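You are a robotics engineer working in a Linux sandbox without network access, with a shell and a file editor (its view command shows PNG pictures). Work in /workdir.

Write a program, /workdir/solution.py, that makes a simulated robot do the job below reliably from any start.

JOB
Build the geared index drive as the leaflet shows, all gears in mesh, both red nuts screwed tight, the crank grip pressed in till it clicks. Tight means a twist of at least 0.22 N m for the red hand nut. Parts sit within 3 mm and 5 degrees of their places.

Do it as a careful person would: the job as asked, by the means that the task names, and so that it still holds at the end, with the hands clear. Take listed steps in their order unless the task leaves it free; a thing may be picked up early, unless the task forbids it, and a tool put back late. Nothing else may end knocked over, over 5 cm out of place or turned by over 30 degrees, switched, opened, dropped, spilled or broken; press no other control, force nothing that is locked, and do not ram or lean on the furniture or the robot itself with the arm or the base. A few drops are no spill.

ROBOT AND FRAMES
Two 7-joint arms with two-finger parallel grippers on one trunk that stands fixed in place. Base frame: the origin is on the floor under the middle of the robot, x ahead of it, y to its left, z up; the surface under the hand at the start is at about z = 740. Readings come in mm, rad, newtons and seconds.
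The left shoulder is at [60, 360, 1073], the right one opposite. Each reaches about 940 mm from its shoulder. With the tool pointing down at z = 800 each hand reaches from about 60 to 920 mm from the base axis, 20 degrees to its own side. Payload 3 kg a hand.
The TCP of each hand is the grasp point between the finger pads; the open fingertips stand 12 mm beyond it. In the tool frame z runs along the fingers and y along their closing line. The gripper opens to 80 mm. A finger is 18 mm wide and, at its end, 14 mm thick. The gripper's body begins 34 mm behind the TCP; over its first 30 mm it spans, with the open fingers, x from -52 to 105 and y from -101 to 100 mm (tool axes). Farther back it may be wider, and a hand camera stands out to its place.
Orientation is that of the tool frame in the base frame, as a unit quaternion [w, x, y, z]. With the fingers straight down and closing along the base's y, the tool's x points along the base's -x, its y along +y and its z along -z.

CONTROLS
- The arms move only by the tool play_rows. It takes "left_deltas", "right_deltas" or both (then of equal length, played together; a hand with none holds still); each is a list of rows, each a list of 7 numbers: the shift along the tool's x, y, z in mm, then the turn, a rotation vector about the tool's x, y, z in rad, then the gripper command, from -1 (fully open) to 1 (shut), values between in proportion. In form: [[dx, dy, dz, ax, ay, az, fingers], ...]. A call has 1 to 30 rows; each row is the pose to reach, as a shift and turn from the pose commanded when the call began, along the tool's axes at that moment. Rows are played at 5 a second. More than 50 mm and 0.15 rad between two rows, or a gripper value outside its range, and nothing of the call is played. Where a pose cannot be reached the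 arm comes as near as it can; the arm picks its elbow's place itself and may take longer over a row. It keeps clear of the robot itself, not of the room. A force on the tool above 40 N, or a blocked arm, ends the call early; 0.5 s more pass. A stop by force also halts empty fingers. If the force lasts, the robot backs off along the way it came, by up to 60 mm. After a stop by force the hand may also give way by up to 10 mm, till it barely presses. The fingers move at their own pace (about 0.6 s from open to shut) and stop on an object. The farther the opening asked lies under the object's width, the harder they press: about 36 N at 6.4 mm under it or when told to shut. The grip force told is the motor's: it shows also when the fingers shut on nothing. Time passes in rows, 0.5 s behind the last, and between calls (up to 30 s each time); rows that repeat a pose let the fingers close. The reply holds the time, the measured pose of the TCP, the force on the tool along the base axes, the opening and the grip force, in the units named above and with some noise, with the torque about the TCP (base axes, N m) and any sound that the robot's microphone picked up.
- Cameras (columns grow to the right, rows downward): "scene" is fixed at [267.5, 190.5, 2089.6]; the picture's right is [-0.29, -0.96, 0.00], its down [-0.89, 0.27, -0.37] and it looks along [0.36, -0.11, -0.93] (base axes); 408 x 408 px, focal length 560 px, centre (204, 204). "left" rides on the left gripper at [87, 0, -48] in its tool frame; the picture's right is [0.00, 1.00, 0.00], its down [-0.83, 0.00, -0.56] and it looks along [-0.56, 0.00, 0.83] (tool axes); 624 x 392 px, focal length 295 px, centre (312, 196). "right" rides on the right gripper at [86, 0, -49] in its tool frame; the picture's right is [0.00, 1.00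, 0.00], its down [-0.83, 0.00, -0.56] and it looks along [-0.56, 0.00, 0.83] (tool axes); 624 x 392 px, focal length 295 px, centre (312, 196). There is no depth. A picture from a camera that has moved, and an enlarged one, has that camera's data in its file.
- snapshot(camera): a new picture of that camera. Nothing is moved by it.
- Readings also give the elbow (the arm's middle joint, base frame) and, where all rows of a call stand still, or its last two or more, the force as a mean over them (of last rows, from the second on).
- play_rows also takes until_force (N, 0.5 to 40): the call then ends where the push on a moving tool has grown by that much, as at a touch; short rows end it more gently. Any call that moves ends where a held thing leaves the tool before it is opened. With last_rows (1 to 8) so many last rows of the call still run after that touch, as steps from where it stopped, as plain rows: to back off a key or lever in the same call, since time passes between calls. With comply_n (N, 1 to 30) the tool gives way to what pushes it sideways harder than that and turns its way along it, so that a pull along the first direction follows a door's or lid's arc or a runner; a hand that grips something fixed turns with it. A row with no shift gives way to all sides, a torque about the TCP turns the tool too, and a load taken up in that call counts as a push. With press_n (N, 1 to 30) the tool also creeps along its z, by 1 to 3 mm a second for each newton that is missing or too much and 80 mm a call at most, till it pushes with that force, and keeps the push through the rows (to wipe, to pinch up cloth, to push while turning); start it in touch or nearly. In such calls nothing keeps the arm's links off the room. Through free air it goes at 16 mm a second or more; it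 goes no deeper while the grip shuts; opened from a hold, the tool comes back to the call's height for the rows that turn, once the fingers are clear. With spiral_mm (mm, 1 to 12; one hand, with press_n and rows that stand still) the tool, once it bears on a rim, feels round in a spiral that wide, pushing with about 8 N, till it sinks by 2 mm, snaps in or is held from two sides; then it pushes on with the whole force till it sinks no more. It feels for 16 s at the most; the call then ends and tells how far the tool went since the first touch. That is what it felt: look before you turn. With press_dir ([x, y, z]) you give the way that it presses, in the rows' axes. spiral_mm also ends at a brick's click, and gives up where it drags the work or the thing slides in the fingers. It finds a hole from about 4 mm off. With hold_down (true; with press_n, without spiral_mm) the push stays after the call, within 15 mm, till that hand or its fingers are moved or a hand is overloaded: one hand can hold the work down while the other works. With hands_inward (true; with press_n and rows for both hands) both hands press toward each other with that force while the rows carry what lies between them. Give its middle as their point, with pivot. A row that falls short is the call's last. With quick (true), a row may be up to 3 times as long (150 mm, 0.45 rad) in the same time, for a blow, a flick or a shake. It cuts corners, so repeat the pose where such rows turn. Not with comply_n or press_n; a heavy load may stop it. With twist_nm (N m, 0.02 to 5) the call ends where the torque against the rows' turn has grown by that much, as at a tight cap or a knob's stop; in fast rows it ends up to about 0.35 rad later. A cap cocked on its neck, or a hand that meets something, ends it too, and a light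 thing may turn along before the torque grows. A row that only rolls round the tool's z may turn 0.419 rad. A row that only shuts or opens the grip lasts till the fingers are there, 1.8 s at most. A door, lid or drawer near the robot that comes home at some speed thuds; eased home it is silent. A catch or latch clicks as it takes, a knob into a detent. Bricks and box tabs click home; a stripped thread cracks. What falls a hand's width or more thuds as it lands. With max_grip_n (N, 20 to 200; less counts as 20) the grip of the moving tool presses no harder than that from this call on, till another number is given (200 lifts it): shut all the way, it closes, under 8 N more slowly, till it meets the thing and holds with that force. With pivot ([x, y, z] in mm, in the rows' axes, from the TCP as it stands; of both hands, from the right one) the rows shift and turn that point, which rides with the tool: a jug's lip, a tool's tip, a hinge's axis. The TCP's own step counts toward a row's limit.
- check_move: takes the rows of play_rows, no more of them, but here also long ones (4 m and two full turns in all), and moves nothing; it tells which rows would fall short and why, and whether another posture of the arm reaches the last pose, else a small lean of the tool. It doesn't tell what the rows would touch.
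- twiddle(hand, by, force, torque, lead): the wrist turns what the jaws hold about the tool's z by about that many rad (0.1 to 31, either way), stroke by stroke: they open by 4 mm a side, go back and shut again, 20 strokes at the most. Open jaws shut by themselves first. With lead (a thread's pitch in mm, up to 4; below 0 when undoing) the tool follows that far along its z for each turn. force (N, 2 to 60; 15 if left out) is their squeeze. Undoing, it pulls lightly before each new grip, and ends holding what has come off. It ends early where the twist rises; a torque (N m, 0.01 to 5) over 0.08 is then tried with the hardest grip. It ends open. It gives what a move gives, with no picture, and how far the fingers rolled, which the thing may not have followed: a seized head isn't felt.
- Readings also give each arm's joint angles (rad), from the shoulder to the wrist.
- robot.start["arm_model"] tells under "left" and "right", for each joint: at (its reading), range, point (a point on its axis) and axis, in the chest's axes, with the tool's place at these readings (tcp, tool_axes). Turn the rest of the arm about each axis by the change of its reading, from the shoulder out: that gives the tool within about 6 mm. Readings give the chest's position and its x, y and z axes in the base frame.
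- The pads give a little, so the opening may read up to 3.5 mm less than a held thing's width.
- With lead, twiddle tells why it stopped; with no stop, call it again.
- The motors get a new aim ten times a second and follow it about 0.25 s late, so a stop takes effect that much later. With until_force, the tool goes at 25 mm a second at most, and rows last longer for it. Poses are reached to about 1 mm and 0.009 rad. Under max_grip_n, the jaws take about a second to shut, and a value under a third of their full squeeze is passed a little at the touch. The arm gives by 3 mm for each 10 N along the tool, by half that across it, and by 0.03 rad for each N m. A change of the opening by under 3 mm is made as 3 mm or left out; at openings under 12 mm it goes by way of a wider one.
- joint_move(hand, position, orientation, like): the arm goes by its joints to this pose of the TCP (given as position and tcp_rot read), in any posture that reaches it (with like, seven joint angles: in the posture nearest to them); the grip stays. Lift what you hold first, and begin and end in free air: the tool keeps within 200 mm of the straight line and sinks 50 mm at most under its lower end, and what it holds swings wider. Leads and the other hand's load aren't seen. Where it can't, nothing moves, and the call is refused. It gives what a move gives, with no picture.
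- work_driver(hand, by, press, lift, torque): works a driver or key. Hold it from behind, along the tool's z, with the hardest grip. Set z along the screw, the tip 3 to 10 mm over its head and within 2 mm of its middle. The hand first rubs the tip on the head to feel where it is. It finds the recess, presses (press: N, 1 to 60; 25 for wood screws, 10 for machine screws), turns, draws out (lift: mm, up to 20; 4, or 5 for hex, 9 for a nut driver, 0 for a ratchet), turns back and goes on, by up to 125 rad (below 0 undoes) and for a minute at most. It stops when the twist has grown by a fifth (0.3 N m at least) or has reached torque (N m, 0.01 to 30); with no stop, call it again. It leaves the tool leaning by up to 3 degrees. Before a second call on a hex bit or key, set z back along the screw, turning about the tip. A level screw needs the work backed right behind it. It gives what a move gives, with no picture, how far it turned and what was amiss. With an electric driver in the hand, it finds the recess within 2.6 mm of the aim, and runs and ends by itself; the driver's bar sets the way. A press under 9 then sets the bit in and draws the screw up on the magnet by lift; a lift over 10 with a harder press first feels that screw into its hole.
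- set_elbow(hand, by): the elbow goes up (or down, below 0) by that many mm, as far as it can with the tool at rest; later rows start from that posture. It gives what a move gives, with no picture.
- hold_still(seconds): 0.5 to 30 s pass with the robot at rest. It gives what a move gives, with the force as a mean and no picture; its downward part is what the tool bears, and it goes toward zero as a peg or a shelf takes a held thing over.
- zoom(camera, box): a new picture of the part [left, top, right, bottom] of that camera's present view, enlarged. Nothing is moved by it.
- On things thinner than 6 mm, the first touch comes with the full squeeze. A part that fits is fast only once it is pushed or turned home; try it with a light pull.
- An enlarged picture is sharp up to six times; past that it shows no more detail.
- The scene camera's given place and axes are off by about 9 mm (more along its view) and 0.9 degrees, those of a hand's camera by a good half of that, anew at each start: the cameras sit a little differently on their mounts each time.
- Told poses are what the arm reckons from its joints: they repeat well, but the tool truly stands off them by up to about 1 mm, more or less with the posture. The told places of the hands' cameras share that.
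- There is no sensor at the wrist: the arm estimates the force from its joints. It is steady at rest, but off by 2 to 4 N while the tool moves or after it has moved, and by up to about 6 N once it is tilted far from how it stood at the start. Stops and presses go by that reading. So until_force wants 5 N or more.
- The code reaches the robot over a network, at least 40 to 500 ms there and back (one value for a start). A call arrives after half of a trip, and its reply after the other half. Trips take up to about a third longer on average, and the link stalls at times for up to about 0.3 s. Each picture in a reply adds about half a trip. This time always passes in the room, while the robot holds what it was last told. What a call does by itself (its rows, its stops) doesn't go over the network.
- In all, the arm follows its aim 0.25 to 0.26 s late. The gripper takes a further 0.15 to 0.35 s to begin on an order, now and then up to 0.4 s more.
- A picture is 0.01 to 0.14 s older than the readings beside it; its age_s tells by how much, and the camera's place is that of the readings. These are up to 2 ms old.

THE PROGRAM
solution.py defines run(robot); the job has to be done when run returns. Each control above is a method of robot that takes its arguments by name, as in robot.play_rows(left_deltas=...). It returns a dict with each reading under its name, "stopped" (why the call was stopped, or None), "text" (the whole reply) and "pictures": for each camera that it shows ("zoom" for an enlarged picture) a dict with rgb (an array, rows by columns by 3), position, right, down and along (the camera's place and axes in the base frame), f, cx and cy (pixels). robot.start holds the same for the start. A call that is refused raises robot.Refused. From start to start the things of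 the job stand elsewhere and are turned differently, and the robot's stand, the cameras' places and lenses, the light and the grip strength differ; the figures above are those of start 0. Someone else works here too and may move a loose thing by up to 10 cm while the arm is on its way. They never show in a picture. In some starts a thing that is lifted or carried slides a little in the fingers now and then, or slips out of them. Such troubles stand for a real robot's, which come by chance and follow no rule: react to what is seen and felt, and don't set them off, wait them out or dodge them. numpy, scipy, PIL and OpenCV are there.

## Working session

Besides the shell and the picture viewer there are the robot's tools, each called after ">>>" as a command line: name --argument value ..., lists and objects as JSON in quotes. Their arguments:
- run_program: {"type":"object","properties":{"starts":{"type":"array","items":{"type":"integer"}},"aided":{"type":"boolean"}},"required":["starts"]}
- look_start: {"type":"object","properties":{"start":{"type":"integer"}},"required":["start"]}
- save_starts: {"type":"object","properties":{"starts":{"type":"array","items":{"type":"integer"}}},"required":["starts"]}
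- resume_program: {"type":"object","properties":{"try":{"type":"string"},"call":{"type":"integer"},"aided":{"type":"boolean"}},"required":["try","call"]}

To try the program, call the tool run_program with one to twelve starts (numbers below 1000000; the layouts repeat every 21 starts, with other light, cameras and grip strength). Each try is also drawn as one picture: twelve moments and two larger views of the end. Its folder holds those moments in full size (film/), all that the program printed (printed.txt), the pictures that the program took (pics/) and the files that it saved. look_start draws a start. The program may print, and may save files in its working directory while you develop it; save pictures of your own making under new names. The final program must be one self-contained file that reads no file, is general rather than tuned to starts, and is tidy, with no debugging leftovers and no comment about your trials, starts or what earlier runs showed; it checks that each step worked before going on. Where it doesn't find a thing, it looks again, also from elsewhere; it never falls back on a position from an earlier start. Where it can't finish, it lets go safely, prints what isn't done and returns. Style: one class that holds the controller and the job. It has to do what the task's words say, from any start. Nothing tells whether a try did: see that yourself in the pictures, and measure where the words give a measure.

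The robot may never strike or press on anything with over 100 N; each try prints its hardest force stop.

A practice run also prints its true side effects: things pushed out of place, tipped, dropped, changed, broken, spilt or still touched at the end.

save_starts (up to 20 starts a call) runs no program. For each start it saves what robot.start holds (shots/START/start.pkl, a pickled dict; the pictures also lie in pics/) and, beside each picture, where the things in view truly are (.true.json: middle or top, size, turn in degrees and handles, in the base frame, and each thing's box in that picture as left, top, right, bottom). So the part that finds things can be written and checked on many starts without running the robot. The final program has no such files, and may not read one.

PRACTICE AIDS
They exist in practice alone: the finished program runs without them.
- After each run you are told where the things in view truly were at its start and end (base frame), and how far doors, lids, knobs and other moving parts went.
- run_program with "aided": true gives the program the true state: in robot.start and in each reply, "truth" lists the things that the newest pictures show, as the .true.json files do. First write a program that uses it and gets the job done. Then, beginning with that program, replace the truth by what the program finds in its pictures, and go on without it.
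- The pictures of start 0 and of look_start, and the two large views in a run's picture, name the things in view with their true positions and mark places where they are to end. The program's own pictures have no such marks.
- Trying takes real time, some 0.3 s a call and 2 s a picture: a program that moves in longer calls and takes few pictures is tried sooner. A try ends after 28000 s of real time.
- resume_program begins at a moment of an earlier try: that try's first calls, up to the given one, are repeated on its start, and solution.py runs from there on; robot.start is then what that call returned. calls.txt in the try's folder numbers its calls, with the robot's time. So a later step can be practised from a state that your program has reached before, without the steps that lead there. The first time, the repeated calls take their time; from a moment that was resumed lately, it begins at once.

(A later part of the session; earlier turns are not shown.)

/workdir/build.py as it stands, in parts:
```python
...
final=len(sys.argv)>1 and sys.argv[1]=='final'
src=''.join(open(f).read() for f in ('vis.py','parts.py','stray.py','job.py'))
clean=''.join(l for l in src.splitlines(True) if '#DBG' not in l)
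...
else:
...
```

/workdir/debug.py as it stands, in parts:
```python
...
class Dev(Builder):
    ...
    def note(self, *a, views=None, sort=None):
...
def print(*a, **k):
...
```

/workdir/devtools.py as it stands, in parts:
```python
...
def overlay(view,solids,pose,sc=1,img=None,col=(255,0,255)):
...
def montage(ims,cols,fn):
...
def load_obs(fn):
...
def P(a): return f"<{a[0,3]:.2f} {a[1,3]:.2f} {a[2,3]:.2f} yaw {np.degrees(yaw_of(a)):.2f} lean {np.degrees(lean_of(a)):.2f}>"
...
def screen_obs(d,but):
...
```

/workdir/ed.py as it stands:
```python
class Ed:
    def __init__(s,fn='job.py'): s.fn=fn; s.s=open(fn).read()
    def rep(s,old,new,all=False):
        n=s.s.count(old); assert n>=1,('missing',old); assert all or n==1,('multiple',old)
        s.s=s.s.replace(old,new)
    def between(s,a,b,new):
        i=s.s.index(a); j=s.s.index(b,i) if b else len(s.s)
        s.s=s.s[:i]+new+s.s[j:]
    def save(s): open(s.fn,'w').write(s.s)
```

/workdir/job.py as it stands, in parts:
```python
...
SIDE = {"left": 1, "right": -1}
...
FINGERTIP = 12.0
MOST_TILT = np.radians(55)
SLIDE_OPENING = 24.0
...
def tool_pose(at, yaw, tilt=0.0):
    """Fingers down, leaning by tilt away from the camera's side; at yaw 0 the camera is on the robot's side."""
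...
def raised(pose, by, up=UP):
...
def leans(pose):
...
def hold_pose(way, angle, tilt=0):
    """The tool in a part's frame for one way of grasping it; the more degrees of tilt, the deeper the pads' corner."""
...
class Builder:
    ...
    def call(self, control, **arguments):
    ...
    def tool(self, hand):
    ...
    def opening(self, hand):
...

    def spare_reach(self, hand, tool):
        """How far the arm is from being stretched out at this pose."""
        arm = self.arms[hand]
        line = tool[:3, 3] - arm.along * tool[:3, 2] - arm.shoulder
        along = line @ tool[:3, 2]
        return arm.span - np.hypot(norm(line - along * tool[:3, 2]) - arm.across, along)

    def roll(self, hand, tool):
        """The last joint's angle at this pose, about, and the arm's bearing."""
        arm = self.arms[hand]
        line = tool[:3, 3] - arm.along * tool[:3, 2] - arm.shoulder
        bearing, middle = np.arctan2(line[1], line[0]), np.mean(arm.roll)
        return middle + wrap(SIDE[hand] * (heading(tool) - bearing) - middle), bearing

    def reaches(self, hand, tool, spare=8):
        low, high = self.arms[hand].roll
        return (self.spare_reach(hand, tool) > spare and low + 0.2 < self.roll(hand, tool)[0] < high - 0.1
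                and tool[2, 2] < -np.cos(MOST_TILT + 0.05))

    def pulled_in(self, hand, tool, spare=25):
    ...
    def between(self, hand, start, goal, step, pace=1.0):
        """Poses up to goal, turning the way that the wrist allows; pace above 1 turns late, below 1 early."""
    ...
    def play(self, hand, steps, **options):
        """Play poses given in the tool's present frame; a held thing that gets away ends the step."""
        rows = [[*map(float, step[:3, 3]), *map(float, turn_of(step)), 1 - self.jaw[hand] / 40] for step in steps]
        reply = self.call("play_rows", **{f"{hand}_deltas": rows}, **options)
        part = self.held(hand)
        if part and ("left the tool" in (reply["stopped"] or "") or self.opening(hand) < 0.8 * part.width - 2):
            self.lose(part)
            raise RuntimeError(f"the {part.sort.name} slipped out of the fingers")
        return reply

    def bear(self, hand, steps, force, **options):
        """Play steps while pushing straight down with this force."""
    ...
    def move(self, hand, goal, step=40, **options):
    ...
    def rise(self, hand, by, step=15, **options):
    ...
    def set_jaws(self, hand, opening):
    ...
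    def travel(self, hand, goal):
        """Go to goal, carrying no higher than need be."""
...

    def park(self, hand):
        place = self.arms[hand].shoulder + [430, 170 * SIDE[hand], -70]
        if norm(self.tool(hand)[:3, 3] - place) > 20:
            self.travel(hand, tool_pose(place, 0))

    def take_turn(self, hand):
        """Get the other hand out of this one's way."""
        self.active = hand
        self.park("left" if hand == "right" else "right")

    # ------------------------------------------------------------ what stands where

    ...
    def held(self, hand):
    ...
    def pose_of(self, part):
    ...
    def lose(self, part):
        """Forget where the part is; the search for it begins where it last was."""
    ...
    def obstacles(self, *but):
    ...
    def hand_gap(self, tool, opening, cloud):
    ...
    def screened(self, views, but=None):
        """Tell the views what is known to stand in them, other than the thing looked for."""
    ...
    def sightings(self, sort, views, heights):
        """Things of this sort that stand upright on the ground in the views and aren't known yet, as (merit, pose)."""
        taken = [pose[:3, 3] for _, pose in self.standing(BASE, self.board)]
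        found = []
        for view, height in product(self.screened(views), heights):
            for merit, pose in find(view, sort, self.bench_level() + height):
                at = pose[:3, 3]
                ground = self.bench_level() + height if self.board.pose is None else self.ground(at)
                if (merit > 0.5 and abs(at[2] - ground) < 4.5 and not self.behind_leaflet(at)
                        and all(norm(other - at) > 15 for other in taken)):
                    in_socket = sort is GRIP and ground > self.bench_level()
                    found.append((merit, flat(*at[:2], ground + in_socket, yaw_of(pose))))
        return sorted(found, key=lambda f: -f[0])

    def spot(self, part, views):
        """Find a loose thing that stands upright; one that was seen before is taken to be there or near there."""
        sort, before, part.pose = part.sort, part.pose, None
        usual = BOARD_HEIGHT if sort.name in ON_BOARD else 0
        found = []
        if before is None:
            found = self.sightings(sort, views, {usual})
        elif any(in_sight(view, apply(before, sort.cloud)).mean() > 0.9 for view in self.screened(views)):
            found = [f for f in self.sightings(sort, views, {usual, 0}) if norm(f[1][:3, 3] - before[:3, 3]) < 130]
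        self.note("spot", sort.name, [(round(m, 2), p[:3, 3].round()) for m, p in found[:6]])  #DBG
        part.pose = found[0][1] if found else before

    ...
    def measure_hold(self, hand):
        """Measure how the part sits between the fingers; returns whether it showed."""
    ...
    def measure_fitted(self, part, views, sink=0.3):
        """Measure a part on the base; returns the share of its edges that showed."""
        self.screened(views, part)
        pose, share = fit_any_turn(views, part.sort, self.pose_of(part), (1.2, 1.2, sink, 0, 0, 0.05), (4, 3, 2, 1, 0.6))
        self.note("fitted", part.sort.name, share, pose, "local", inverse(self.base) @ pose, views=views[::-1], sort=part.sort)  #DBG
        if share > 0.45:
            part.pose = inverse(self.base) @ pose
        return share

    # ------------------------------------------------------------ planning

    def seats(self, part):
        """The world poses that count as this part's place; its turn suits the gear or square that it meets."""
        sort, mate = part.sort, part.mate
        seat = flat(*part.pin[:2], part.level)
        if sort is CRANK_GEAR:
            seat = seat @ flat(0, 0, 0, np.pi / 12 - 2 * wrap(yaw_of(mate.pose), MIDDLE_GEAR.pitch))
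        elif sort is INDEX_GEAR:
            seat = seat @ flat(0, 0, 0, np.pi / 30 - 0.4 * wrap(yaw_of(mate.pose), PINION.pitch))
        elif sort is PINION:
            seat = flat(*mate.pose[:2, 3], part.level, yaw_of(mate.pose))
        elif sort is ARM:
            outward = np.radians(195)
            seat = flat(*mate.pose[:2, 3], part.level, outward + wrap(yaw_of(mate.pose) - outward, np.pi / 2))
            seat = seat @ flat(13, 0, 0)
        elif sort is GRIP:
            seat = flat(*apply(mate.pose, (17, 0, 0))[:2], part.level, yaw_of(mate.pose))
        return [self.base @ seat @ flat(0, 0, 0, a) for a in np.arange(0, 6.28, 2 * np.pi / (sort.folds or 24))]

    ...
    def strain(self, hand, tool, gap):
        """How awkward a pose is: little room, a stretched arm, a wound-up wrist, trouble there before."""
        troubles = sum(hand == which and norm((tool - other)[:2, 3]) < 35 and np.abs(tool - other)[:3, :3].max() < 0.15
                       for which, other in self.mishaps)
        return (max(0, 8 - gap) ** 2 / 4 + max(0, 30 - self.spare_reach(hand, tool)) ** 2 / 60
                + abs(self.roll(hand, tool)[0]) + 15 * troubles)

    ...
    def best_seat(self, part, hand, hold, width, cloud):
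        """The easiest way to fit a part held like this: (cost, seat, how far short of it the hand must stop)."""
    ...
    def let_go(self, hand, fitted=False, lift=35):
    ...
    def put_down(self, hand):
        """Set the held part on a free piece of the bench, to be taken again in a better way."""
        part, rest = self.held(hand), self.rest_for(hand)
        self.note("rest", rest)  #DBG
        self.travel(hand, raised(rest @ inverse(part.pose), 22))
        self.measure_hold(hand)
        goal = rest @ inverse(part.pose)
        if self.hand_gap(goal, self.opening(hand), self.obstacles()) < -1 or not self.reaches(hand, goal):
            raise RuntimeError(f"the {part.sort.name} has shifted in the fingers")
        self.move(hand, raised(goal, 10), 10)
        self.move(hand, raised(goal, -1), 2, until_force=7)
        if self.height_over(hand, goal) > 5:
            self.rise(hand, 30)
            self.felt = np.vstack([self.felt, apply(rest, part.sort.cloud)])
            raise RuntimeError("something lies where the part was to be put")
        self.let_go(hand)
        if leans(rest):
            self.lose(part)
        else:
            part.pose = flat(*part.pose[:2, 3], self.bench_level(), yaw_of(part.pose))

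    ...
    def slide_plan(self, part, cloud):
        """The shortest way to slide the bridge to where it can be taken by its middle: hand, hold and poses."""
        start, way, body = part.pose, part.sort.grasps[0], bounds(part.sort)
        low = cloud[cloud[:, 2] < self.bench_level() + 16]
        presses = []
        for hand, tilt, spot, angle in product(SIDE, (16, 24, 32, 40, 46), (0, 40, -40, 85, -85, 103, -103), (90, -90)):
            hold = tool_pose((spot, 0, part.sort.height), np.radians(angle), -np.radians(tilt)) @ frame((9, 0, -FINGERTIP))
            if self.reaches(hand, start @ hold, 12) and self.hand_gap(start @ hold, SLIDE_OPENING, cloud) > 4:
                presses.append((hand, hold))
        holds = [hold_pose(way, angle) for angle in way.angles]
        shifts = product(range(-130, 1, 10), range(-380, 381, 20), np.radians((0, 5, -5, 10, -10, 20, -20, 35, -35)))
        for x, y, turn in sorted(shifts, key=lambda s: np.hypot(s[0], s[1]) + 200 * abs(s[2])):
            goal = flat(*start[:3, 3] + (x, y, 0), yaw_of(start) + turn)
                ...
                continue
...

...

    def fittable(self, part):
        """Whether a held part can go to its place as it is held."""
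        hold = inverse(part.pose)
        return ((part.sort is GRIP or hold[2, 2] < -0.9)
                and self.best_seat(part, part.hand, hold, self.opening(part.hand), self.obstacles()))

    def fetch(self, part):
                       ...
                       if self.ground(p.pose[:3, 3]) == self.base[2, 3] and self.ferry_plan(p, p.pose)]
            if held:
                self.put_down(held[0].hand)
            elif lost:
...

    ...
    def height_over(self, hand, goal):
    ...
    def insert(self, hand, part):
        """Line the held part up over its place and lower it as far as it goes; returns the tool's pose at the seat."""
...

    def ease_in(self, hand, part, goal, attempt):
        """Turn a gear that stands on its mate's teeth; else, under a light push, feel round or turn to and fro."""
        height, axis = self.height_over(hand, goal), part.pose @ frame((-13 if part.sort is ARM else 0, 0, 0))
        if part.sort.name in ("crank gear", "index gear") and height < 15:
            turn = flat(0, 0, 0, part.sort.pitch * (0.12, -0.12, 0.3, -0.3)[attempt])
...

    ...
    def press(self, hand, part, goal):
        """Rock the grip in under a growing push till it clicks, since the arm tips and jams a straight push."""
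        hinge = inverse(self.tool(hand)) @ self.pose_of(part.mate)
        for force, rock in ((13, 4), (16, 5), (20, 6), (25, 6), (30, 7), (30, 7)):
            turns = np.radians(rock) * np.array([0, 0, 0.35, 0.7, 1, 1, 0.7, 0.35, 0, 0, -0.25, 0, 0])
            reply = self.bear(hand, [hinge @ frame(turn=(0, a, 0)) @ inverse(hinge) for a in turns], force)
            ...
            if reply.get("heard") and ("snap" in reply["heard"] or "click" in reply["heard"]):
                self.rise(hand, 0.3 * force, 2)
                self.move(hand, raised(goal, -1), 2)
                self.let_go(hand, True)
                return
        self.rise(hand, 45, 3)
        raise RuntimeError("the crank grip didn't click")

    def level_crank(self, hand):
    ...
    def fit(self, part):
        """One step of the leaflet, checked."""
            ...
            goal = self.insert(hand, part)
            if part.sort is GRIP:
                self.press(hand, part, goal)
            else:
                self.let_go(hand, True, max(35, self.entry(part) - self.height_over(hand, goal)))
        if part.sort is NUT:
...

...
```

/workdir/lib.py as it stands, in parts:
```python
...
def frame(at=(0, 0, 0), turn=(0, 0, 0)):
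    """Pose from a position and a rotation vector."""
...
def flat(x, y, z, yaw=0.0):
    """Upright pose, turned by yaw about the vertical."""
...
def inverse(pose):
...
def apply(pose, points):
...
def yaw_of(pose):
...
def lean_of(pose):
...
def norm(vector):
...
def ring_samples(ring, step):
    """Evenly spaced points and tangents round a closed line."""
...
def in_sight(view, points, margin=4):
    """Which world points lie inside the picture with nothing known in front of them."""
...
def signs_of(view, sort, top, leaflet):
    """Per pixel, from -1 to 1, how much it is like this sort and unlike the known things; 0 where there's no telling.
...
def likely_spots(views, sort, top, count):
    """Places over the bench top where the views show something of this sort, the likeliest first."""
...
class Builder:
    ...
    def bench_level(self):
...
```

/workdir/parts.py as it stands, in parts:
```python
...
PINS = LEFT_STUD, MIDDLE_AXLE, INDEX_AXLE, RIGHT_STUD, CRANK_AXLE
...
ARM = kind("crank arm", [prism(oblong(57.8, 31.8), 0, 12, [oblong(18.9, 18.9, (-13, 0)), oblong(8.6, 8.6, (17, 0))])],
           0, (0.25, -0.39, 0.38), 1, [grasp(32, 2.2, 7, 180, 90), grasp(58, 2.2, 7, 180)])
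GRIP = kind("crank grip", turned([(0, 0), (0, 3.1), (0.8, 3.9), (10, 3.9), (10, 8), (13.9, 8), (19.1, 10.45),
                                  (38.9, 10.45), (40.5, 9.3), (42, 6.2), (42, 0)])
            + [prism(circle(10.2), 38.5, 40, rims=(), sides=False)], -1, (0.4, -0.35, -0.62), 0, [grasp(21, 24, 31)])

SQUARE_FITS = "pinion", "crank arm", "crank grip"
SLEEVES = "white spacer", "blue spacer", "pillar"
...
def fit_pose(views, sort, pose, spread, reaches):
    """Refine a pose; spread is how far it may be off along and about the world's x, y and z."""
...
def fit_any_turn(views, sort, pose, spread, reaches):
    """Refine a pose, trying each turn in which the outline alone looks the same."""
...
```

```bash
cd /workdir && cp job.py job_v3.py && cat > e1.py <<'EOF'
from ed import Ed
e=Ed('job.py')
# wrist
e.between('    def spare_reach(self, hand, tool):','    def roll(self, hand, tool):','''    def wrist(self, hand, tool):
        """Where the middle of the wrist stands at this pose, about."""
        arm, axis = self.arms[hand], tool[:3, 2]
        flange = tool[:3, 3] - arm.along * axis
        back = arm.shoulder - flange - (arm.shoulder - flange) @ axis * axis
        return flange + arm.across * back / norm(back)

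    def spare_reach(self, hand, tool):
        """How far the arm is from being stretched out at this pose."""
        return self.arms[hand].span - norm(self.wrist(hand, tool) - self.arms[hand].shoulder)

    def wrist_room(self, hand, tool):
        """How far the middle of the wrist stays from the tops of the base's pins."""
        return norm(apply(self.base, PINS) - self.wrist(hand, tool)).min()

''')
e.rep('''                and tool[2, 2] < -np.cos(MOST_TILT + 0.05))
''','''                and tool[2, 2] < -np.cos(MOST_TILT + 0.05) and self.wrist_room(hand, tool) > 78)
''')
e.rep('''                + abs(self.roll(hand, tool)[0]) + 15 * troubles)''','''                + max(0, 105 - self.wrist_room(hand, tool)) / 3 + abs(self.roll(hand, tool)[0]) + 15 * troubles)''')
e.rep('"""How awkward a pose is: little room, a stretched arm, a wound-up wrist, trouble there before."""','"""How awkward a pose is: little room, a stretched arm, a low or wound-up wrist, trouble there before."""')
e.between('''        for hand, tilt, spot, angle in product(SIDE, (16, 24''','''        holds = [hold_pose(way, angle)''','''        for hand, tilt, spot, angle in product(SIDE, range(12, 49, 4), (0, 30, -30, 60, -60, 85, -85, 103, -103),
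                                               (90, -90, 75, -75, 105, -105)):
            hold = tool_pose((spot, 0, part.sort.height), *np.radians([angle, -tilt])) @ frame((9, 0, -FINGERTIP))
            if self.reaches(hand, start @ hold, 12) and self.hand_gap(start @ hold, SLIDE_OPENING, cloud) > 4:
                cost = self.strain(hand, start @ hold, 9) + tilt / 4 + abs(spot) / 25 + abs(abs(angle) - 90) / 8
                presses.append((cost, hand, hold))
        presses = [press[1:] for press in sorted(presses, key=lambda press: press[0])[:40]]
''')
# reopen
e.rep('''            self.lose(part)
            raise RuntimeError(f"the {part.sort.name} slipped out of the fingers")''','''            self.lose(part)
            self.set_jaws(hand, part.width + 6)
            raise RuntimeError(f"the {part.sort.name} slipped out of the fingers")''')
# park
e.between('    def park(self, hand):','    def take_turn','''    def park(self, hand):
        """Take the hand to its own side, and unwind the arm there if it has twisted."""
        place = self.arms[hand].shoulder + [590, 110 * SIDE[hand], -70]
        if norm(self.tool(hand)[:3, 3] - place) > 20:
            self.travel(hand, tool_pose(place, 0))
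            posture = self.state[f"{hand}_joint angles"]
            if max(abs(posture[0]), abs(posture[2])) > 1.1:
                self.call("joint_move", hand=hand, position=place.tolist(), orientation=[0, 0, 1, 0],
                          like=self.robot.start[f"{hand}_joint angles"])

''')
# spot
e.between('''        found = []
        if before is None:''','''        self.note("spot"''','''        found = self.sightings(sort, views, {usual}) if before is None else []
        if before is not None:
            showing = [view for view in self.screened(views) if in_sight(view, apply(before, sort.cloud)).mean() > 0.9]
            if showing and fit_pose(showing, sort, before, (2, 2, 0.5, 0, 0, 0.02), (3, 2, 1.5))[1] < 0.6:
                found = [(merit, pose) for merit, pose in self.sightings(sort, views, {usual, 0})
                         if merit > 0.62 and norm((pose - before)[:3, 3]) < 130]
''')
# fitted
e.between('''        self.screened(views, part)
        pose, share = fit_any_turn(views, part.sort, self.pose_of(part)''','''    # ------------------------------------------------------------ planning''','''        sort, axle, fits = part.sort, self.base @ flat(*part.pin[:2], 0), []
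        droop, tip, period = (DROOP, 0.015, 2 * np.pi) if sort is ARM else (np.eye(4), 0, sort.pitch * (sort.folds > 1))
        for turn in np.arange(0, period + 0.01, 0.1):
            guess = axle @ flat(0, 0, 0, turn) @ inverse(axle) @ self.pose_of(part) @ droop
            pose, share = fit_any_turn(self.screened(views, part), sort, guess, (1.2, 1.2, sink, tip, tip, 0.05),
                                       (4, 3, 2, 1, 0.6))
            fits.append((share - 0.1 * (turn > 0), pose))
            if share > 0.7:
                break
        share, pose = max(fits, key=lambda fit: fit[0])
        self.note("fitted", part.sort.name, share, pose, "local", inverse(self.base) @ pose, len(fits), views=views[::-1], sort=part.sort)  #DBG
        if share > 0.45:
            pose = inverse(self.base) @ pose @ inverse(droop)
            part.pose = flat(*pose[:3, 3], yaw_of(pose))
        return share

''')
e.rep('apply(mate.pose, (17, 0, 0))','apply(mate.pose @ DROOP, (17, 0, 10))')
# grip
e.rep('''        return ((part.sort is GRIP or hold[2, 2] < -0.9)
                and self.best_seat(part, part.hand, hold, self.opening(part.hand), self.obstacles()))''','''        return (hold[2, 2] < -np.cos(most_tilt)
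                and self.best_seat(part, part.hand, hold, self.opening(part.hand), self.obstacles()))''')
e.rep('def fittable(self, part):','def fittable(self, part, most_tilt=0.45):')
e.rep('''            if held:
                self.put_down(held[0].hand)''','''            if part.hand and part.sort is GRIP and self.fittable(part, MOST_TILT):
                self.stand_in_arm(part.hand, part)
            elif held:
                self.put_down(held[0].hand)''')
e.rep('''    def ease_in(self, hand, part, goal, attempt):
        """Turn a gear that stands on its mate's teeth; else, under a light push, feel round or turn to and fro."""
''','''    def stand_in_arm(self, hand, part):
        """A grip that is held aslant stands nowhere but in the arm's hole: leave it there, to be taken from above."""
        self.insert(hand, part)
        self.bear(hand, [np.eye(4)] * 4, 6)
        self.let_go(hand, lift=50)
        self.lose(part)

    def ease_in(self, hand, part, goal, attempt):
        """Turn a gear that stands on its mate's teeth, set the grip a little aside, else feel round or turn to and fro."""
''')
e.rep('''        if part.sort.name in ("crank gear", "index gear") and height < 15:''','''        if part.sort is GRIP:
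            self.rise(hand, 13 - height, 2)
            self.move(hand, frame(apply(flat(0, 0, 13, attempt * np.pi / 2), (1.8, 0, 0))) @ goal, 2)
        elif part.sort.name in ("crank gear", "index gear") and height < 15:''')
e.rep('''                self.rise(hand, 0.3 * force, 2)
                self.move(hand, raised(goal, -1), 2)
                self.let_go(hand, True)
                return
''','''                self.rise(hand, 0.3 * force, 2)
                self.move(hand, raised(goal, -1), 2)
                self.let_go(hand, True)
                return
            if self.height_over(hand, goal) < -9:
                break
''')
e.rep('''        hinge = inverse(self.tool(hand)) @ self.pose_of(part.mate)
''','''        hinge = inverse(self.tool(hand)) @ self.pose_of(part.mate)
        goal = frame((*(self.tool(hand) - goal)[:2, 3], 0)) @ goal
''')
e.rep('''        self.measure_hold(hand)
        goal = rest @ inverse(part.pose)''','''        measured = self.measure_hold(hand)
        goal = rest @ inverse(part.pose)''')
e.rep('''        self.move(hand, raised(goal, 10), 10)
        self.move(hand, raised(goal, -1), 2, until_force=7)
        if self.height_over(hand, goal) > 5:''','''        self.move(hand, raised(goal, 10), 10, **({} if measured else {"until_force": 7}))
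        self.move(hand, raised(goal, -1), 2, until_force=7)
        if measured and self.height_over(hand, goal) > 5:''')
e.rep('''        if leans(rest):
            self.lose(part)''','''        if leans(rest) or not measured:
            self.lose(part)''')
e.save()
e=Ed('parts.py')
e.rep('''SQUARE_FITS = ''','''# The fitted crank arm hangs down a little at its outer end.
DROOP = frame((-13, 0, 6), (0, 0.066, 0)) @ frame((13, 0, -6))

SQUARE_FITS = ''')
e.save()
EOF
python3 e1.py && python3 build.py && cat > t29.py <<'EOF'
from devtools import *
import glob
for f in sorted(glob.glob('runs/0[12][0-9]_start*/o*_fitted_crank_arm.jpg')):
    if f[5:8] not in ('019','020'): continue
    fn=f.split('_fitted')[0]+'.pkl'; d=load_obs(fn)
    b=screen_obs(d,'own'); p=b.parts[12]
    if not p.fitted: continue
    out=[]
    b.note=lambda *a,**k: out.append(a)
    old=inverse(b.base)@d['pose']
    sh=b.measure_fitted(p,d['views'][::-1],2 if len(out)==0 and not p.done else .3)
    print(fn,p.done,'old',P(old),'new %.2f'%sh,P(p.pose),'lean %.1f'%np.degrees(lean_of(out[0][3])),out[0][-1],'axle',apply(p.pose,(-13,0,0))[:2].round(1))
EOF
python3 t29.py
```

```text
runs/019_start24/o066.pkl False old <-93.07 -44.79 35.74 yaw -159.94 lean 0.00> new 0.85 <-92.73 -44.95 36.81 yaw -164.41 lean 0.00> lean 4.7 1 axle [-80.2 -41.5]
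runs/019_start24/o068.pkl True old <-93.40 -44.68 35.74 yaw -160.81 lean 0.00> new 0.89 <-92.76 -44.15 36.27 yaw -163.94 lean 0.00> lean 4.3 1 axle [-80.3 -40.6]
runs/019_start26/o064.pkl False old <-92.21 -46.40 36.16 yaw -165.09 lean 0.00> new 0.91 <-91.61 -46.12 37.05 yaw -165.12 lean 0.00> lean 5.1 1 axle [-79.  -42.8]
runs/019_start26/o066.pkl True old <-92.45 -46.22 35.85 yaw -161.56 lean 0.00> new 0.89 <-91.79 -45.59 36.34 yaw -164.44 lean 0.00> lean 4.7 1 axle [-79.3 -42.1]
runs/020_start64/o085.pkl False old <-93.01 -45.47 35.86 yaw -159.11 lean 0.00> new 0.85 <-92.92 -45.20 36.50 yaw -162.94 lean 0.00> lean 4.1 1 axle [-80.5 -41.4]
runs/020_start64/o094.pkl True old <-89.87 -46.13 35.36 yaw -154.50 lean 0.00> new 0.99 <-91.66 -45.74 35.85 yaw -162.67 lean 0.00> lean 3.9 1 axle [-79.3 -41.9]
runs/020_start64/o096.pkl True old <-89.31 -45.71 35.36 yaw -154.69 lean 0.00> new 0.33 <-89.87 -46.13 35.36 yaw -154.50 lean 0.00> lean 3.9 63 axle [-78.1 -40.5]
runs/020_start64/o097.pkl True old <-89.06 -45.79 35.33 yaw -154.82 lean 0.00> new 0.31 <-89.87 -46.13 35.36 yaw -154.50 lean 0.00> lean 3.9 63 axle [-78.1 -40.5]
runs/020_start64/o098.pkl True old <-89.19 -46.02 35.32 yaw -154.56 lean 0.00> new 0.39 <-89.87 -46.13 35.36 yaw -154.50 lean 0.00> lean 4.9 63 axle [-78.1 -40.5]
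runs/020_start64/o099.pkl True old <-89.27 -45.79 35.35 yaw -154.50 lean 0.00> new 0.41 <-89.87 -46.13 35.36 yaw -154.50 lean 0.00> lean 4.8 63 axle [-78.1 -40.5]
runs/020_start64/o100.pkl True old <-89.18 -45.63 35.35 yaw -154.62 lean 0.00> new 0.30 <-89.87 -46.13 35.36 yaw -154.50 lean 0.00> lean 4.3 63 axle [-78.1 -40.5]
runs/020_start64/o101.pkl True old <-89.28 -45.78 35.36 yaw -154.68 lean 0.00> new 0.34 <-89.87 -46.13 35.36 yaw -154.50 lean 0.00> lean 4.1 63 axle [-78.1 -40.5]
runs/020_start64/o102.pkl True old <-89.30 -45.76 35.36 yaw -154.80 lean 0.00> new 0.34 <-89.87 -46.13 35.36 yaw -154.50 lean 0.00> lean 4.5 63 axle [-78.1 -40.5]
runs/020_start66/o084.pkl False old <-91.98 -46.11 35.38 yaw -163.67 lean 0.00> new 0.86 <-92.12 -45.81 36.01 yaw -165.79 lean 0.00> lean 2.1 1 axle [-79.5 -42.6]
runs/020_start66/o086.pkl True old <-92.29 -46.76 35.62 yaw -165.54 lean 0.00> new 0.95 <-92.28 -45.85 35.88 yaw -165.28 lean 0.00> lean 1.7 1 axle [-79.7 -42.5]
runs/020_start68/o070.pkl False old <-93.07 -45.21 35.52 yaw -168.27 lean 0.00> new 0.97 <-93.28 -44.78 36.72 yaw -166.29 lean 0.00> lean 2.1 1 axle [-80.7 -41.7]
runs/020_start68/o072.pkl True old <-93.58 -45.37 35.75 yaw -166.18 lean 0.00> new 0.94 <-93.41 -44.45 35.94 yaw -166.18 lean 0.00> lean 1.7 1 axle [-80.8 -41.3]
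runs/020_start73/o093.pkl False old <-93.00 -41.30 35.21 yaw 170.19 lean 0.00> new 0.86 <-92.76 -41.23 35.96 yaw 166.31 lean 0.00> lean 4.3 1 axle [-80.1 -44.3]
runs/020_start73/o100.pkl True old <-91.97 -42.01 35.66 yaw 170.86 lean 0.00> new 0.90 <-92.57 -40.83 36.18 yaw 167.62 lean 0.00> lean 4.1 1 axle [-79.9 -43.6]
runs/020_start73/o101.pkl True old <-92.95 -42.06 35.78 yaw 171.73 lean 0.00> new 0.88 <-92.67 -40.84 36.20 yaw 167.76 lean 0.00> lean 4.2 1 axle [-80.  -43.6]
runs/020_start73/o102.pkl True old <-91.93 -42.13 35.71 yaw 171.98 lean 0.00> new 0.91 <-92.55 -41.05 36.12 yaw 167.56 lean 0.00> lean 4.2 1 axle [-79.9 -43.9]
runs/020_start73/o103.pkl True old <-90.84 -41.55 35.52 yaw -9.08 lean 0.00> new 0.89 <-92.48 -40.72 36.19 yaw 167.52 lean 0.00> lean 4.2 1 axle [-79.8 -43.5]
runs/020_start73/o104.pkl True old <-91.90 -41.73 35.65 yaw 170.14 lean 0.00> new 0.90 <-92.67 -40.90 36.16 yaw 167.51 lean 0.00> lean 4.2 1 axle [-80.  -43.7]
runs/020_start73/o105.pkl True old <-90.77 -41.61 35.48 yaw -10.54 lean 0.00> new 0.90 <-92.63 -40.79 36.20 yaw 167.67 lean 0.00> lean 4.2 1 axle [-79.9 -43.6]
runs/020_start73/o106.pkl True old <-90.52 -41.77 35.45 yaw -10.68 lean 0.00> new 0.90 <-92.53 -41.10 36.12 yaw 167.56 lean 0.00> lean 4.2 1 axle [-79.8 -43.9]
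runs/020_start73/o107.pkl True old <-91.59 -42.01 35.59 yaw 170.01 lean 0.00> new 0.92 <-92.41 -41.15 36.06 yaw 167.34 lean 0.00> lean 4.2 1 axle [-79.7 -44. ]
runs/020_start73/o108.pkl True old <-92.28 -41.83 35.81 yaw 171.81 lean 0.00> new 0.90 <-92.66 -40.80 36.21 yaw 167.78 lean 0.00> lean 4.1 1 axle [-80.  -43.5]
```

```bash
cd /workdir && for s in 69 72 65; do echo == $s; grep -n "INJECTED\|FOUND\|MISSED\|!!" runs/020_start$s/log.txt | cut -c1-200 | tail -14 | head -8; ls runs/020_start$s/*tumbled*.jpg | tail -30 | head -30 | xargs -n1 basename | tr '\n' ' '; done
```

```text
== 69
704:[742 2465s]  MISSED middle gear truth [([718.0, -55.0, 808.0], 56)]
720:[752 2512s]  MISSED middle gear truth [([718.0, -55.0, 808.0], 56)]
722:!! Trouble: the middle gear wasn't found
761:[815 2707s]  MISSED middle gear truth [([718.0, -55.0, 808.0], 56)]
777:[826 2759s]  MISSED middle gear truth [([718.0, -55.0, 808.0], 56)]
793:[836 2807s]  MISSED middle gear truth [([718.0, -55.0, 808.0], 56)]
809:[846 2854s]  MISSED middle gear truth [([718.0, -55.0, 808.0], 56)]
811:!! Trouble: the middle gear wasn't found
o135_tumbled_middle_gear.jpg o136_tumbled_middle_gear.jpg o137_tumbled_middle_gear.jpg o138_tumbled_middle_gear.jpg o139_tumbled_middle_gear.jpg o140_tumbled_middle_gear.jpg o141_tumbled_middle_gear.jpg o142_tumbled_middle_gear.jpg o143_tumbled_middle_gear.jpg o144_tumbled_middle_gear.jpg o145_tumbled_middle_gear.jpg o146_tumbled_middle_gear.jpg o147_tumbled_middle_gear.jpg o148_tumbled_middle_gear.jpg o149_tumbled_middle_gear.jpg o150_tumbled_middle_gear.jpg o151_tumbled_middle_gear.jpg o152_tumbled_middle_gear.jpg o153_tumbled_middle_gear.jpg o154_tumbled_middle_gear.jpg o155_tumbled_middle_gear.jpg o156_tumbled_middle_gear.jpg o157_tumbled_middle_gear.jpg o158_tumbled_middle_gear.jpg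 o159_tumbled_middle_gear.jpg o160_tumbled_middle_gear.jpg o161_tumbled_middle_gear.jpg o162_tumbled_middle_gear.jpg o163_tumbled_middle_gear.jpg o164_tumbled_middle_gear.jpg == 72
459:!! Trouble: the middle gear wasn't found
487:[605 1633s]  MISSED middle gear truth [([722.0, 63.0, 809.0], 90)]
503:[615 1678s]  MISSED middle gear truth [([722.0, 63.0, 809.0], 90)]
505:!! Trouble: the middle gear wasn't found
533:[651 1791s]  MISSED middle gear truth [([722.0, 63.0, 809.0], 90)]
549:[661 1836s]  MISSED middle gear truth [([722.0, 63.0, 809.0], 90)]
551:!! Trouble: the middle gear wasn't found
590:[723 2016s]  MISSED middle gear truth [([722.0, 63.0, 809.0], 90)]
o065_tumbled_middle_gear.jpg o066_tumbled_middle_gear.jpg o067_tumbled_middle_gear.jpg o068_tumbled_middle_gear.jpg o069_tumbled_middle_gear.jpg o070_tumbled_middle_gear.jpg o071_tumbled_middle_gear.jpg o072_tumbled_middle_gear.jpg o073_tumbled_middle_gear.jpg o074_tumbled_middle_gear.jpg o075_tumbled_middle_gear.jpg o076_tumbled_middle_gear.jpg o077_tumbled_middle_gear.jpg o078_tumbled_middle_gear.jpg o079_tumbled_middle_gear.jpg o080_tumbled_middle_gear.jpg o081_tumbled_middle_gear.jpg o082_tumbled_middle_gear.jpg o083_tumbled_middle_gear.jpg o084_tumbled_middle_gear.jpg o085_tumbled_middle_gear.jpg o086_tumbled_middle_gear.jpg o087_tumbled_middle_gear.jpg o088_tumbled_middle_gear.jpg o089_tumbled_middle_gear.jpg o090_tumbled_middle_gear.jpg o091_tumbled_middle_gear.jpg o092_tumbled_middle_gear.jpg o093_tumbled_middle_gear.jpg o094_tumbled_middle_gear.jpg == 65
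163:[248 538s]  FOUND crank gear [759. 289. 759.] <762.6 273.1 770.3 yaw 102.4 lean 125.6> truth [([758.0, 289.0, 758.0], 125)]
182:[275 625s]  FOUND crank gear [582.  33. 761.] <582.4 33.0 741.0 yaw 105.9 lean 0.0> truth [([581.0, 34.0, 760.0], 0)]
186:!! Trouble: the crank gear isn't where it was seen
209:[316 762s]  FOUND crank gear [550.  94. 761.] <550.1 94.4 741.0 yaw 106.8 lean 0.0> truth [([549.0, 95.0, 760.0], 0)]
217:!! Trouble: the crank gear slipped out of the fingers
230:[338 829s]  FOUND crank gear [727. 188. 779.] <710.6 196.2 788.1 yaw 39.2 lean 117.6> truth [([725.0, 189.0, 778.0], 118)]
232:!! Trouble: the crank gear can't be taken where it lies
235:!! Trouble: the crank gear can't be taken where it lies
o002_tumbled_white_spacer.jpg o012_tumbled_blue_spacer.jpg o022_tumbled_crank_gear.jpg o025_tumbled_crank_gear.jpg o027_tumbled_crank_gear.jpg o029_tumbled_crank_gear.jpg 
```

```bash
cd /workdir && for s in 69 72; do grep "INJECTED middle\|tumbled middle" runs/020_start$s/log.txt | head -7 | cut -c1-200; done; cat > t30.py <<'EOF'
from devtools import *
import sys
ims=[]
for f in sys.argv[1:]:
    d=load_obs(f)
    for v in d['views'][:3]: ims.append(overlay(v,d['sort'].solids,d['pose']))
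    ims+= [ims[-1]*0]*(3-len(d['views'][:3]))
montage(ims,3,'/tmp/m.png')
EOF
a=$(grep "tumbled middle" runs/020_start69/log.txt | head -1 | awk '{print $3}'); b=$(grep "tumbled middle" runs/020_start72/log.txt | head -1 | awk '{print $3}'); python3 t30.py runs/020_start69/$a.pkl runs/020_start72/$b.pkl runs/020_start65/o029.pkl
```

```text
[212 455s]  INJECTED middle gear <712.4 -6.9 851.7 yaw 130.3 lean 0.3>
[224 476s] o018 tumbled middle gear 0.33 <736.1 -48.9 778.4 yaw -28.2 lean 25.4> spot [720.79 -58.47 745.53] known False
[224 476s] o019 tumbled middle gear 0.31 <727.8 -50.1 795.5 yaw -27.7 lean 35.7> spot [720.79  -8.47 785.53] known False
[224 476s] o020 tumbled middle gear 0.30 <737.7 -46.7 770.3 yaw -114.0 lean 23.2> spot [770.79 -43.47 745.53] known False
[224 476s] o021 tumbled middle gear 0.30 <726.7 -53.2 796.3 yaw 102.0 lean 32.9> spot [760.79 -93.47 790.53] known False
[260 595s] o022 tumbled middle gear 0.31 <734.1 -53.4 784.5 yaw 90.3 lean 33.1> spot [715.79 -53.47 750.53] known False
[260 595s] o023 tumbled middle gear 0.30 <736.7 -50.0 780.1 yaw -176.4 lean 28.4> spot [760.79 -28.47 745.53] known False
[274 577s]  INJECTED middle gear <745.4 126.4 853.8 yaw 173.3 lean 0.4>
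[286 596s] o022 tumbled middle gear 0.27 <731.4 80.8 787.6 yaw -32.2 lean 25.3> spot [697.98  83.73 804.78] known False
[286 596s] o023 tumbled middle gear 0.27 <726.5 72.7 776.3 yaw -35.9 lean 26.3> spot [747.98  58.73 744.78] known False
[286 596s] o024 tumbled middle gear 0.27 <730.1 85.5 779.9 yaw 169.9 lean 27.9> spot [727.98 123.73 744.78] known False
[286 596s] o025 tumbled middle gear 0.27 <729.8 72.1 777.5 yaw -99.7 lean 21.2> spot [777.98  98.73 744.78] known False
[322 709s] o026 tumbled middle gear 0.28 <723.3 61.5 794.8 yaw -34.2 lean 25.8> spot [697.98  83.73 804.78] known False
[322 709s] o027 tumbled middle gear 0.23 <732.9 75.4 777.7 yaw -17.1 lean 26.1> spot [747.98  78.73 744.78] known False
```

View /tmp/m.png

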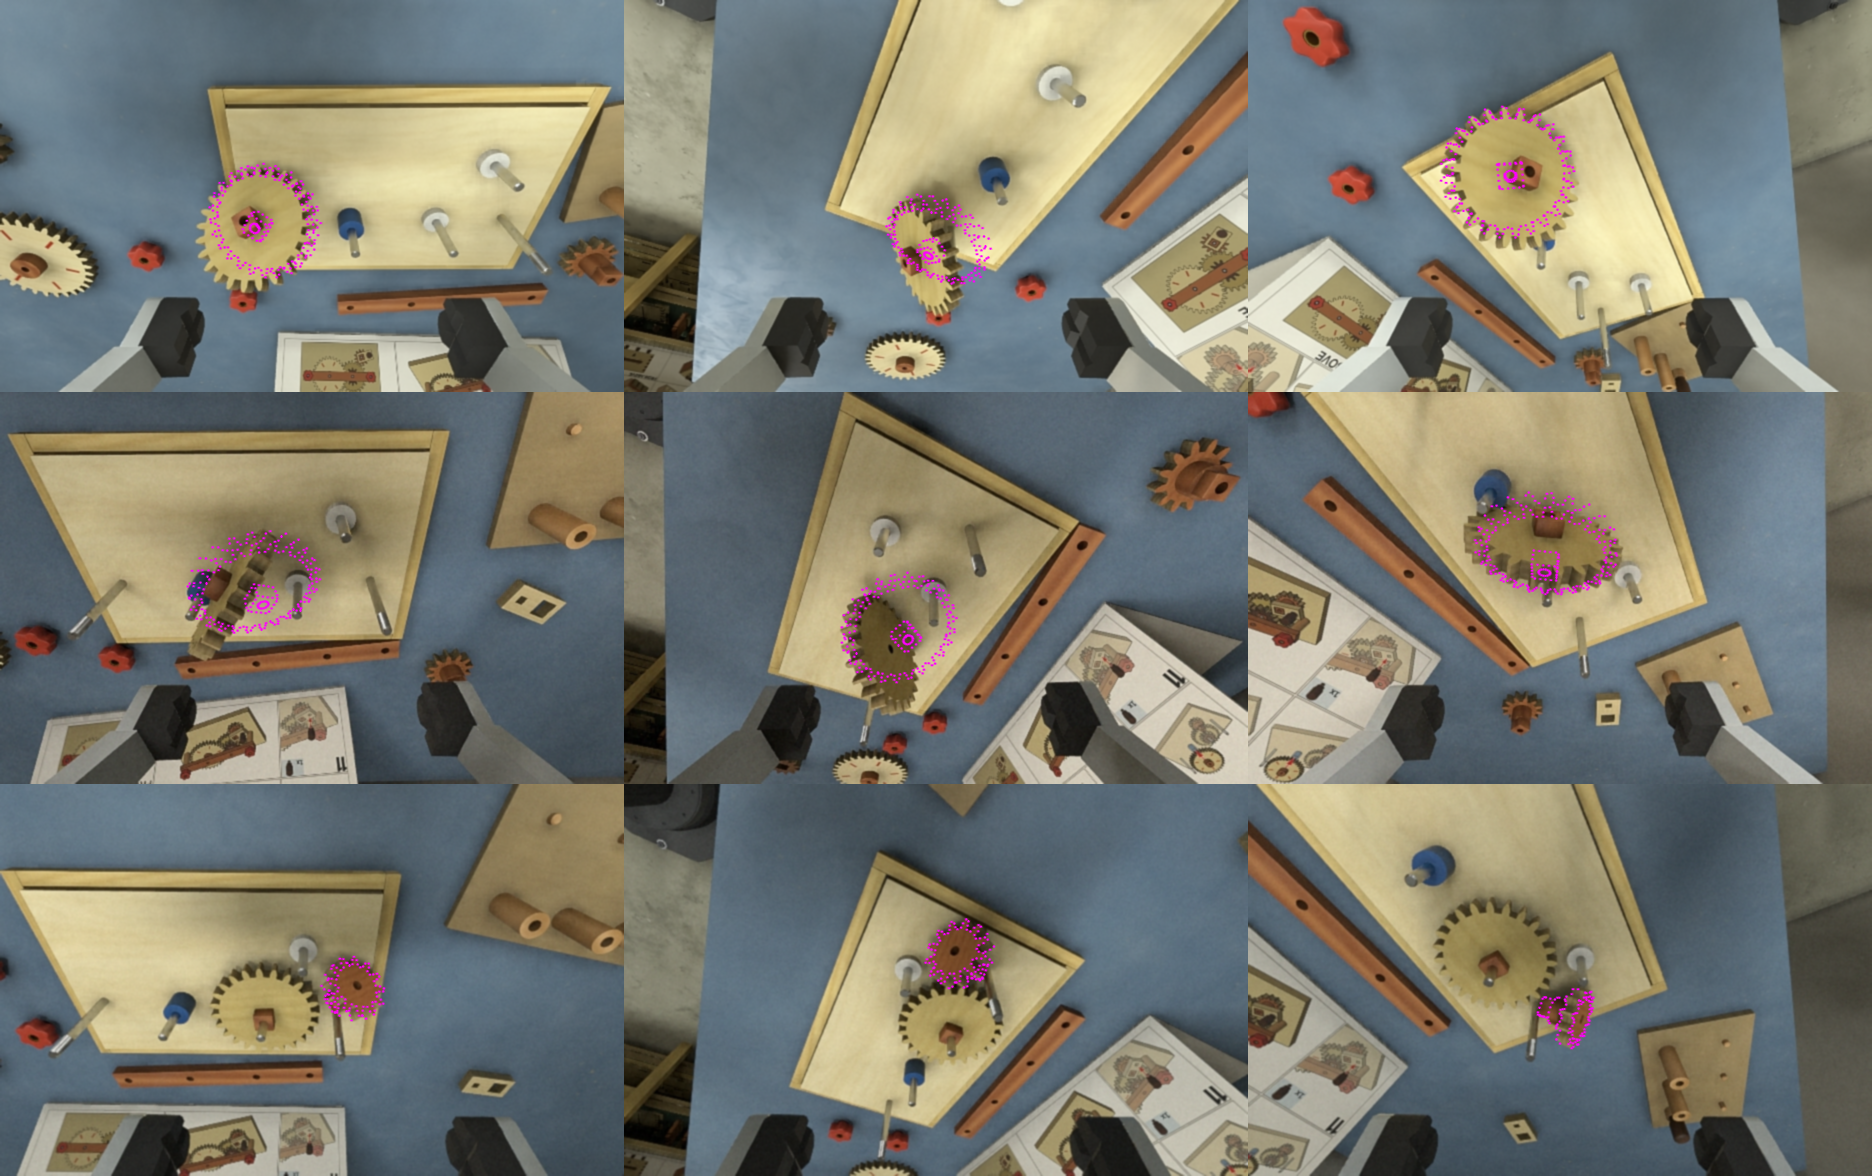

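```bash
cd /workdir && for r in runs/020_start* runs/019_start* runs/017_start*; do grep -A40 "the \(bridge\|index gear\|middle gear\) slipped" $r/log.txt | grep "slipped\|FOUND\|MISSED\|!!" | head -5 | cut -c1-170 | sed "s|^|${r#runs/} |"; done; echo; grep -c "slipped" runs/017_start*/log.txt runs/019_start*/log.txt; grep -h -B3 "slipped" runs/017_start*/log.txt runs/019_start*/log.txt | grep -v "^--" | cut -c1-150
```

```text
020_start66 !! Trouble: the middle gear slipped out of the fingers
020_start66 [224 441s]  FOUND middle gear [ 684. -180.  752.] <684.0 -180.1 740.1 yaw 179.3 lean 0.0> truth [([685.0, -180.0, 752.0], 0)]
020_start69 !! Trouble: the middle gear slipped out of the fingers
020_start69 [225 476s]  MISSED middle gear truth [([718.0, -55.0, 808.0], 56)]
020_start70 !! Trouble: the middle gear slipped out of the fingers
020_start70 [179 406s]  FOUND middle gear [ 679. -173.  752.] <679.4 -173.1 739.9 yaw -165.4 lean 0.0> truth [([679.0, -174.0, 752.0], 0)]
020_start72 !! Trouble: the middle gear slipped out of the fingers
020_start72 [287 596s]  MISSED middle gear truth [([722.0, 63.0, 809.0], 90)]
020_start73 !! Trouble: the middle gear slipped out of the fingers
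020_start73 [315 725s]  FOUND middle gear [ 660. -146.  752.] <660.5 -146.3 740.3 yaw -180.0 lean 0.0> truth [([660.0, -147.0, 752.0], 0)]
019_start22 !! Trouble: the bridge slipped out of the fingers
019_start22 !! Trouble: the bridge can't be taken where it lies
019_start22 !! Trouble: the bridge can't be taken where it lies
019_start22 !! Trouble: the bridge can't be taken where it lies
019_start22 !! Trouble: the bridge can't be taken where it lies
019_start27 !! Trouble: the bridge slipped out of the fingers
019_start27 !! Trouble: the right hand didn't get there (None)
017_start26 !! Trouble: the middle gear slipped out of the fingers
017_start26 !! Trouble: the middle gear slipped out of the fingers

runs/017_start21/log.txt:0
runs/017_start22/log.txt:1
runs/017_start23/log.txt:1
runs/017_start24/log.txt:0
runs/017_start25/log.txt:0
runs/017_start26/log.txt:2
runs/017_start27/log.txt:0
runs/017_start28/log.txt:0
runs/017_start29/log.txt:0
runs/017_start30/log.txt:3
runs/019_start22/log.txt:2
runs/019_start24/log.txt:0
runs/019_start26/log.txt:1
runs/019_start27/log.txt:1
[466 776s]    close 3 [0.26 0.2  3.55] [ 0.32 -0.16 -0.07]
[468 778s]  gripped 30.10 40.30 [0.6, -0.9, -0.5]
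   <470 play_rows> stopped in row 7 (left hand): the held thing left the tool; the commanded pose is now the measured one []
!! Trouble: the nut slipped out of the fingers
[219 386s]  gripped 52.90 35.30 [1.9, -0.5, 0.6]
[220 388s]  rest <574.8 10.7 739.5 yaw 14.9 lean 0.0>
   <221 play_rows> stopped in row 10 (right hand): the held thing left the tool; the commanded pose is now the measured one []
!! Trouble: the pinion slipped out of the fingers
[156 246s]    close 3 [-0.4  -0.31  2.21] [-0.21 -0.15  0.28]
[158 248s]  gripped 17.30 34.10 [2.4, 1.2, 0.4]
   <160 play_rows> stopped in row 4 (left hand): the held thing left the tool; the commanded pose is now the measured one []
!! Trouble: the middle gear slipped out of the fingers
[172 277s]    close 3 [-0.22  0.57  2.68] [-0.21 -0.15  0.18]
[174 280s]  gripped 17.30 35.30 [3.3, -1.5, -0.9]
   <176 play_rows> stopped in row 5 (left hand): the held thing left the tool; the commanded pose is now the measured one []
!! Trouble: the middle gear slipped out of the fingers
[281 418s]    close 3 [0.69 0.38 3.13] [-0.34  0.23 -0.23]
[283 420s]  gripped 19.30 26.10 [0.6, -1.1, -0.5]
   <285 play_rows> stopped in row 7 (left hand): the held thing left the tool; the commanded pose is now the measured one []
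!! Trouble: the pillar slipped out of the fingers
[353 520s]  gripped 31.20 25.80 [0.0, -1.5, -1.1]
[354 522s]  rest <573.8 9.1 738.4 yaw 150.1 lean 0.0>
   <355 play_rows> stopped in row 8 (left hand): the held thing left the tool; the commanded pose is now the measured one ['heard: thud']
!! Trouble: the crank arm slipped out of the fingers
[435 674s]  gripped 30.40 26.10 [0.1, -1.0, 1.0]
[436 675s]  rest <574.1 8.6 738.4 yaw -90.1 lean 0.0>
   <437 play_rows> stopped in row 4 (right hand): the held thing left the tool; the commanded pose is now the measured one []
!! Trouble: the nut slipped out of the fingers
[105 211s]  gripped 22.40 40.30 [-0.8, -0.1, 1.3]
   <106 play_rows> stopped in row 4 (left hand): the held thing left the tool; the commanded pose is now the measured one []
[106 212s]  
!! Trouble: the white spacer slipped out of the fingers
[419 764s]  gripped 26.90 40.10 [-0.2, -0.8, 0.3]
   <421 play_rows> stopped in row 14 (left hand): the held thing left the tool; the commanded pose is now the measured one []
[421 770s]  
!! Trouble: the bridge slipped out of the fingers
[487 1104s]  gripped 57.40 35.00 [0.1, 0.6, 0.4]
   <489 play_rows> stopped in row 8 (left hand): the held thing left the tool; the commanded pose is now the measured one []
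[489 1108s]  
!! Trouble: the crank arm slipped out of the fingers
[397 650s]  gripped 27.30 33.30 [-3.4, -1.5, 0.4]
   <399 play_rows> stopped in row 6 (left hand): the held thing left the tool; the commanded pose is now the measured one []
[399 654s]  
!! Trouble: the bridge slipped out of the fingers
```

```bash
cd /workdir && cat t21.py | head -40; cat > t31.py <<'EOF'
from devtools import *
import sys,time,lib
def prep(fn):
    d=load_obs(fn); b=screen_obs(d,None); vs=d['views']; sort=d['sort']
    rim = ring_samples(np.float64(b.bench[:, 0]), 20)[0]; top = np.c_[rim, np.full(len(rim), b.bench_level())]
    for v in vs: v.signs=signs_of(v,sort,top,b.leaflet)
    return d,b,vs,sort,top
if __name__=='__main__':
    ims=[]
    for fn in ('runs/020_start69/o018.pkl','runs/020_start72/o022.pkl'):
        d,b,vs,sort,top=prep(fn)
        print(np.round(likely_spots(vs,sort,top,4)))
        ims+=[np.dstack([((v.signs+1)*127).astype(np.uint8)]*3) for v in vs]
    montage(ims,3,'/tmp/m.png')
EOF
python3 t31.py
```

```text
import os; os.environ['OMP_NUM_THREADS']='1'; os.environ['OPENBLAS_NUM_THREADS']='1'
from t20 import *
import time; cv2.setNumThreads(1)
def case(c,show=None):
    b,vs,part,T,d=load_drop(f'runs/018_start{c[:2]}/drop{c[3:]}.pkl'); b.screened(vs); a=d['answer']; sort=part.sort
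    if a['centre'][2]<700: return
    t=time.time(); top=bench_points(b)
    for v in vs: v.signs=signs_of(v,sort,top,b.leaflet)
    spots=[s for s in likely_spots(vs,sort,top,4) if norm(s-a["centre"])<50][:1]; out=[]; best=None
    for s in spots:
        pose,share=find_tumbled(vs,sort,s,b.bench_level())
        e=norm(apply(pose,sort.middle)-a['centre']); tilt=np.degrees(lean_of(pose))
        want=min(a['tilt'],180-a['tilt']) if sort.name in TWO_FACED else a['tilt']
        good=e<3.5 and abs(tilt-want)<6
        out.append(f"{'OK' if good else '--'}{share:.2f}(s{norm(s-a['centre']):.0f} e{e:.1f} t{tilt-want:.0f})")
        best=pose
        if good: break
    seen=sum(in_sight(v,np.array([a['centre']]))[0] for v in vs)
    print(c,f"{sort.name:12s} t{a['tilt']:3d} v{seen} {time.time()-t:3.0f}s",*out,flush=True)
    if show is not None and best is not None:
        for v in vs:
            im=overlay(v,sort.solids,best,3); p=(project(v,np.array(a['centre']))*3).astype(int); r=int(sort.radius*5+30)
            im=np.pad(im,((1000,1000),(1000,1000),(0,0)))[p[1]+1000-r:p[1]+1000+r,p[0]+1000-r:p[0]+1000+r]; show.append(cv2.resize(im,(220,220),interpolation=cv2.INTER_AREA))
if __name__=='__main__':
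    cs=sys.argv[1:]
    if len(cs[0])==2: 
        for s in cs:
            for fn in sorted(glob.glob(f'runs/018_start{s}/drop*.pkl')): case(s+'/'+fn[-6:-4])
    else:
        ims=[]
        for c in cs: case(c,ims)
        montage(ims,6,'pics/m.png')
[[716. -53. 746.]
 [756. -83. 801.]
 [721.  -3. 781.]
 [766. -33. 746.]]
[[698.  84. 805.]
 [748.  59. 745.]
 [728. 124. 745.]
 [778.  99. 745.]]
```

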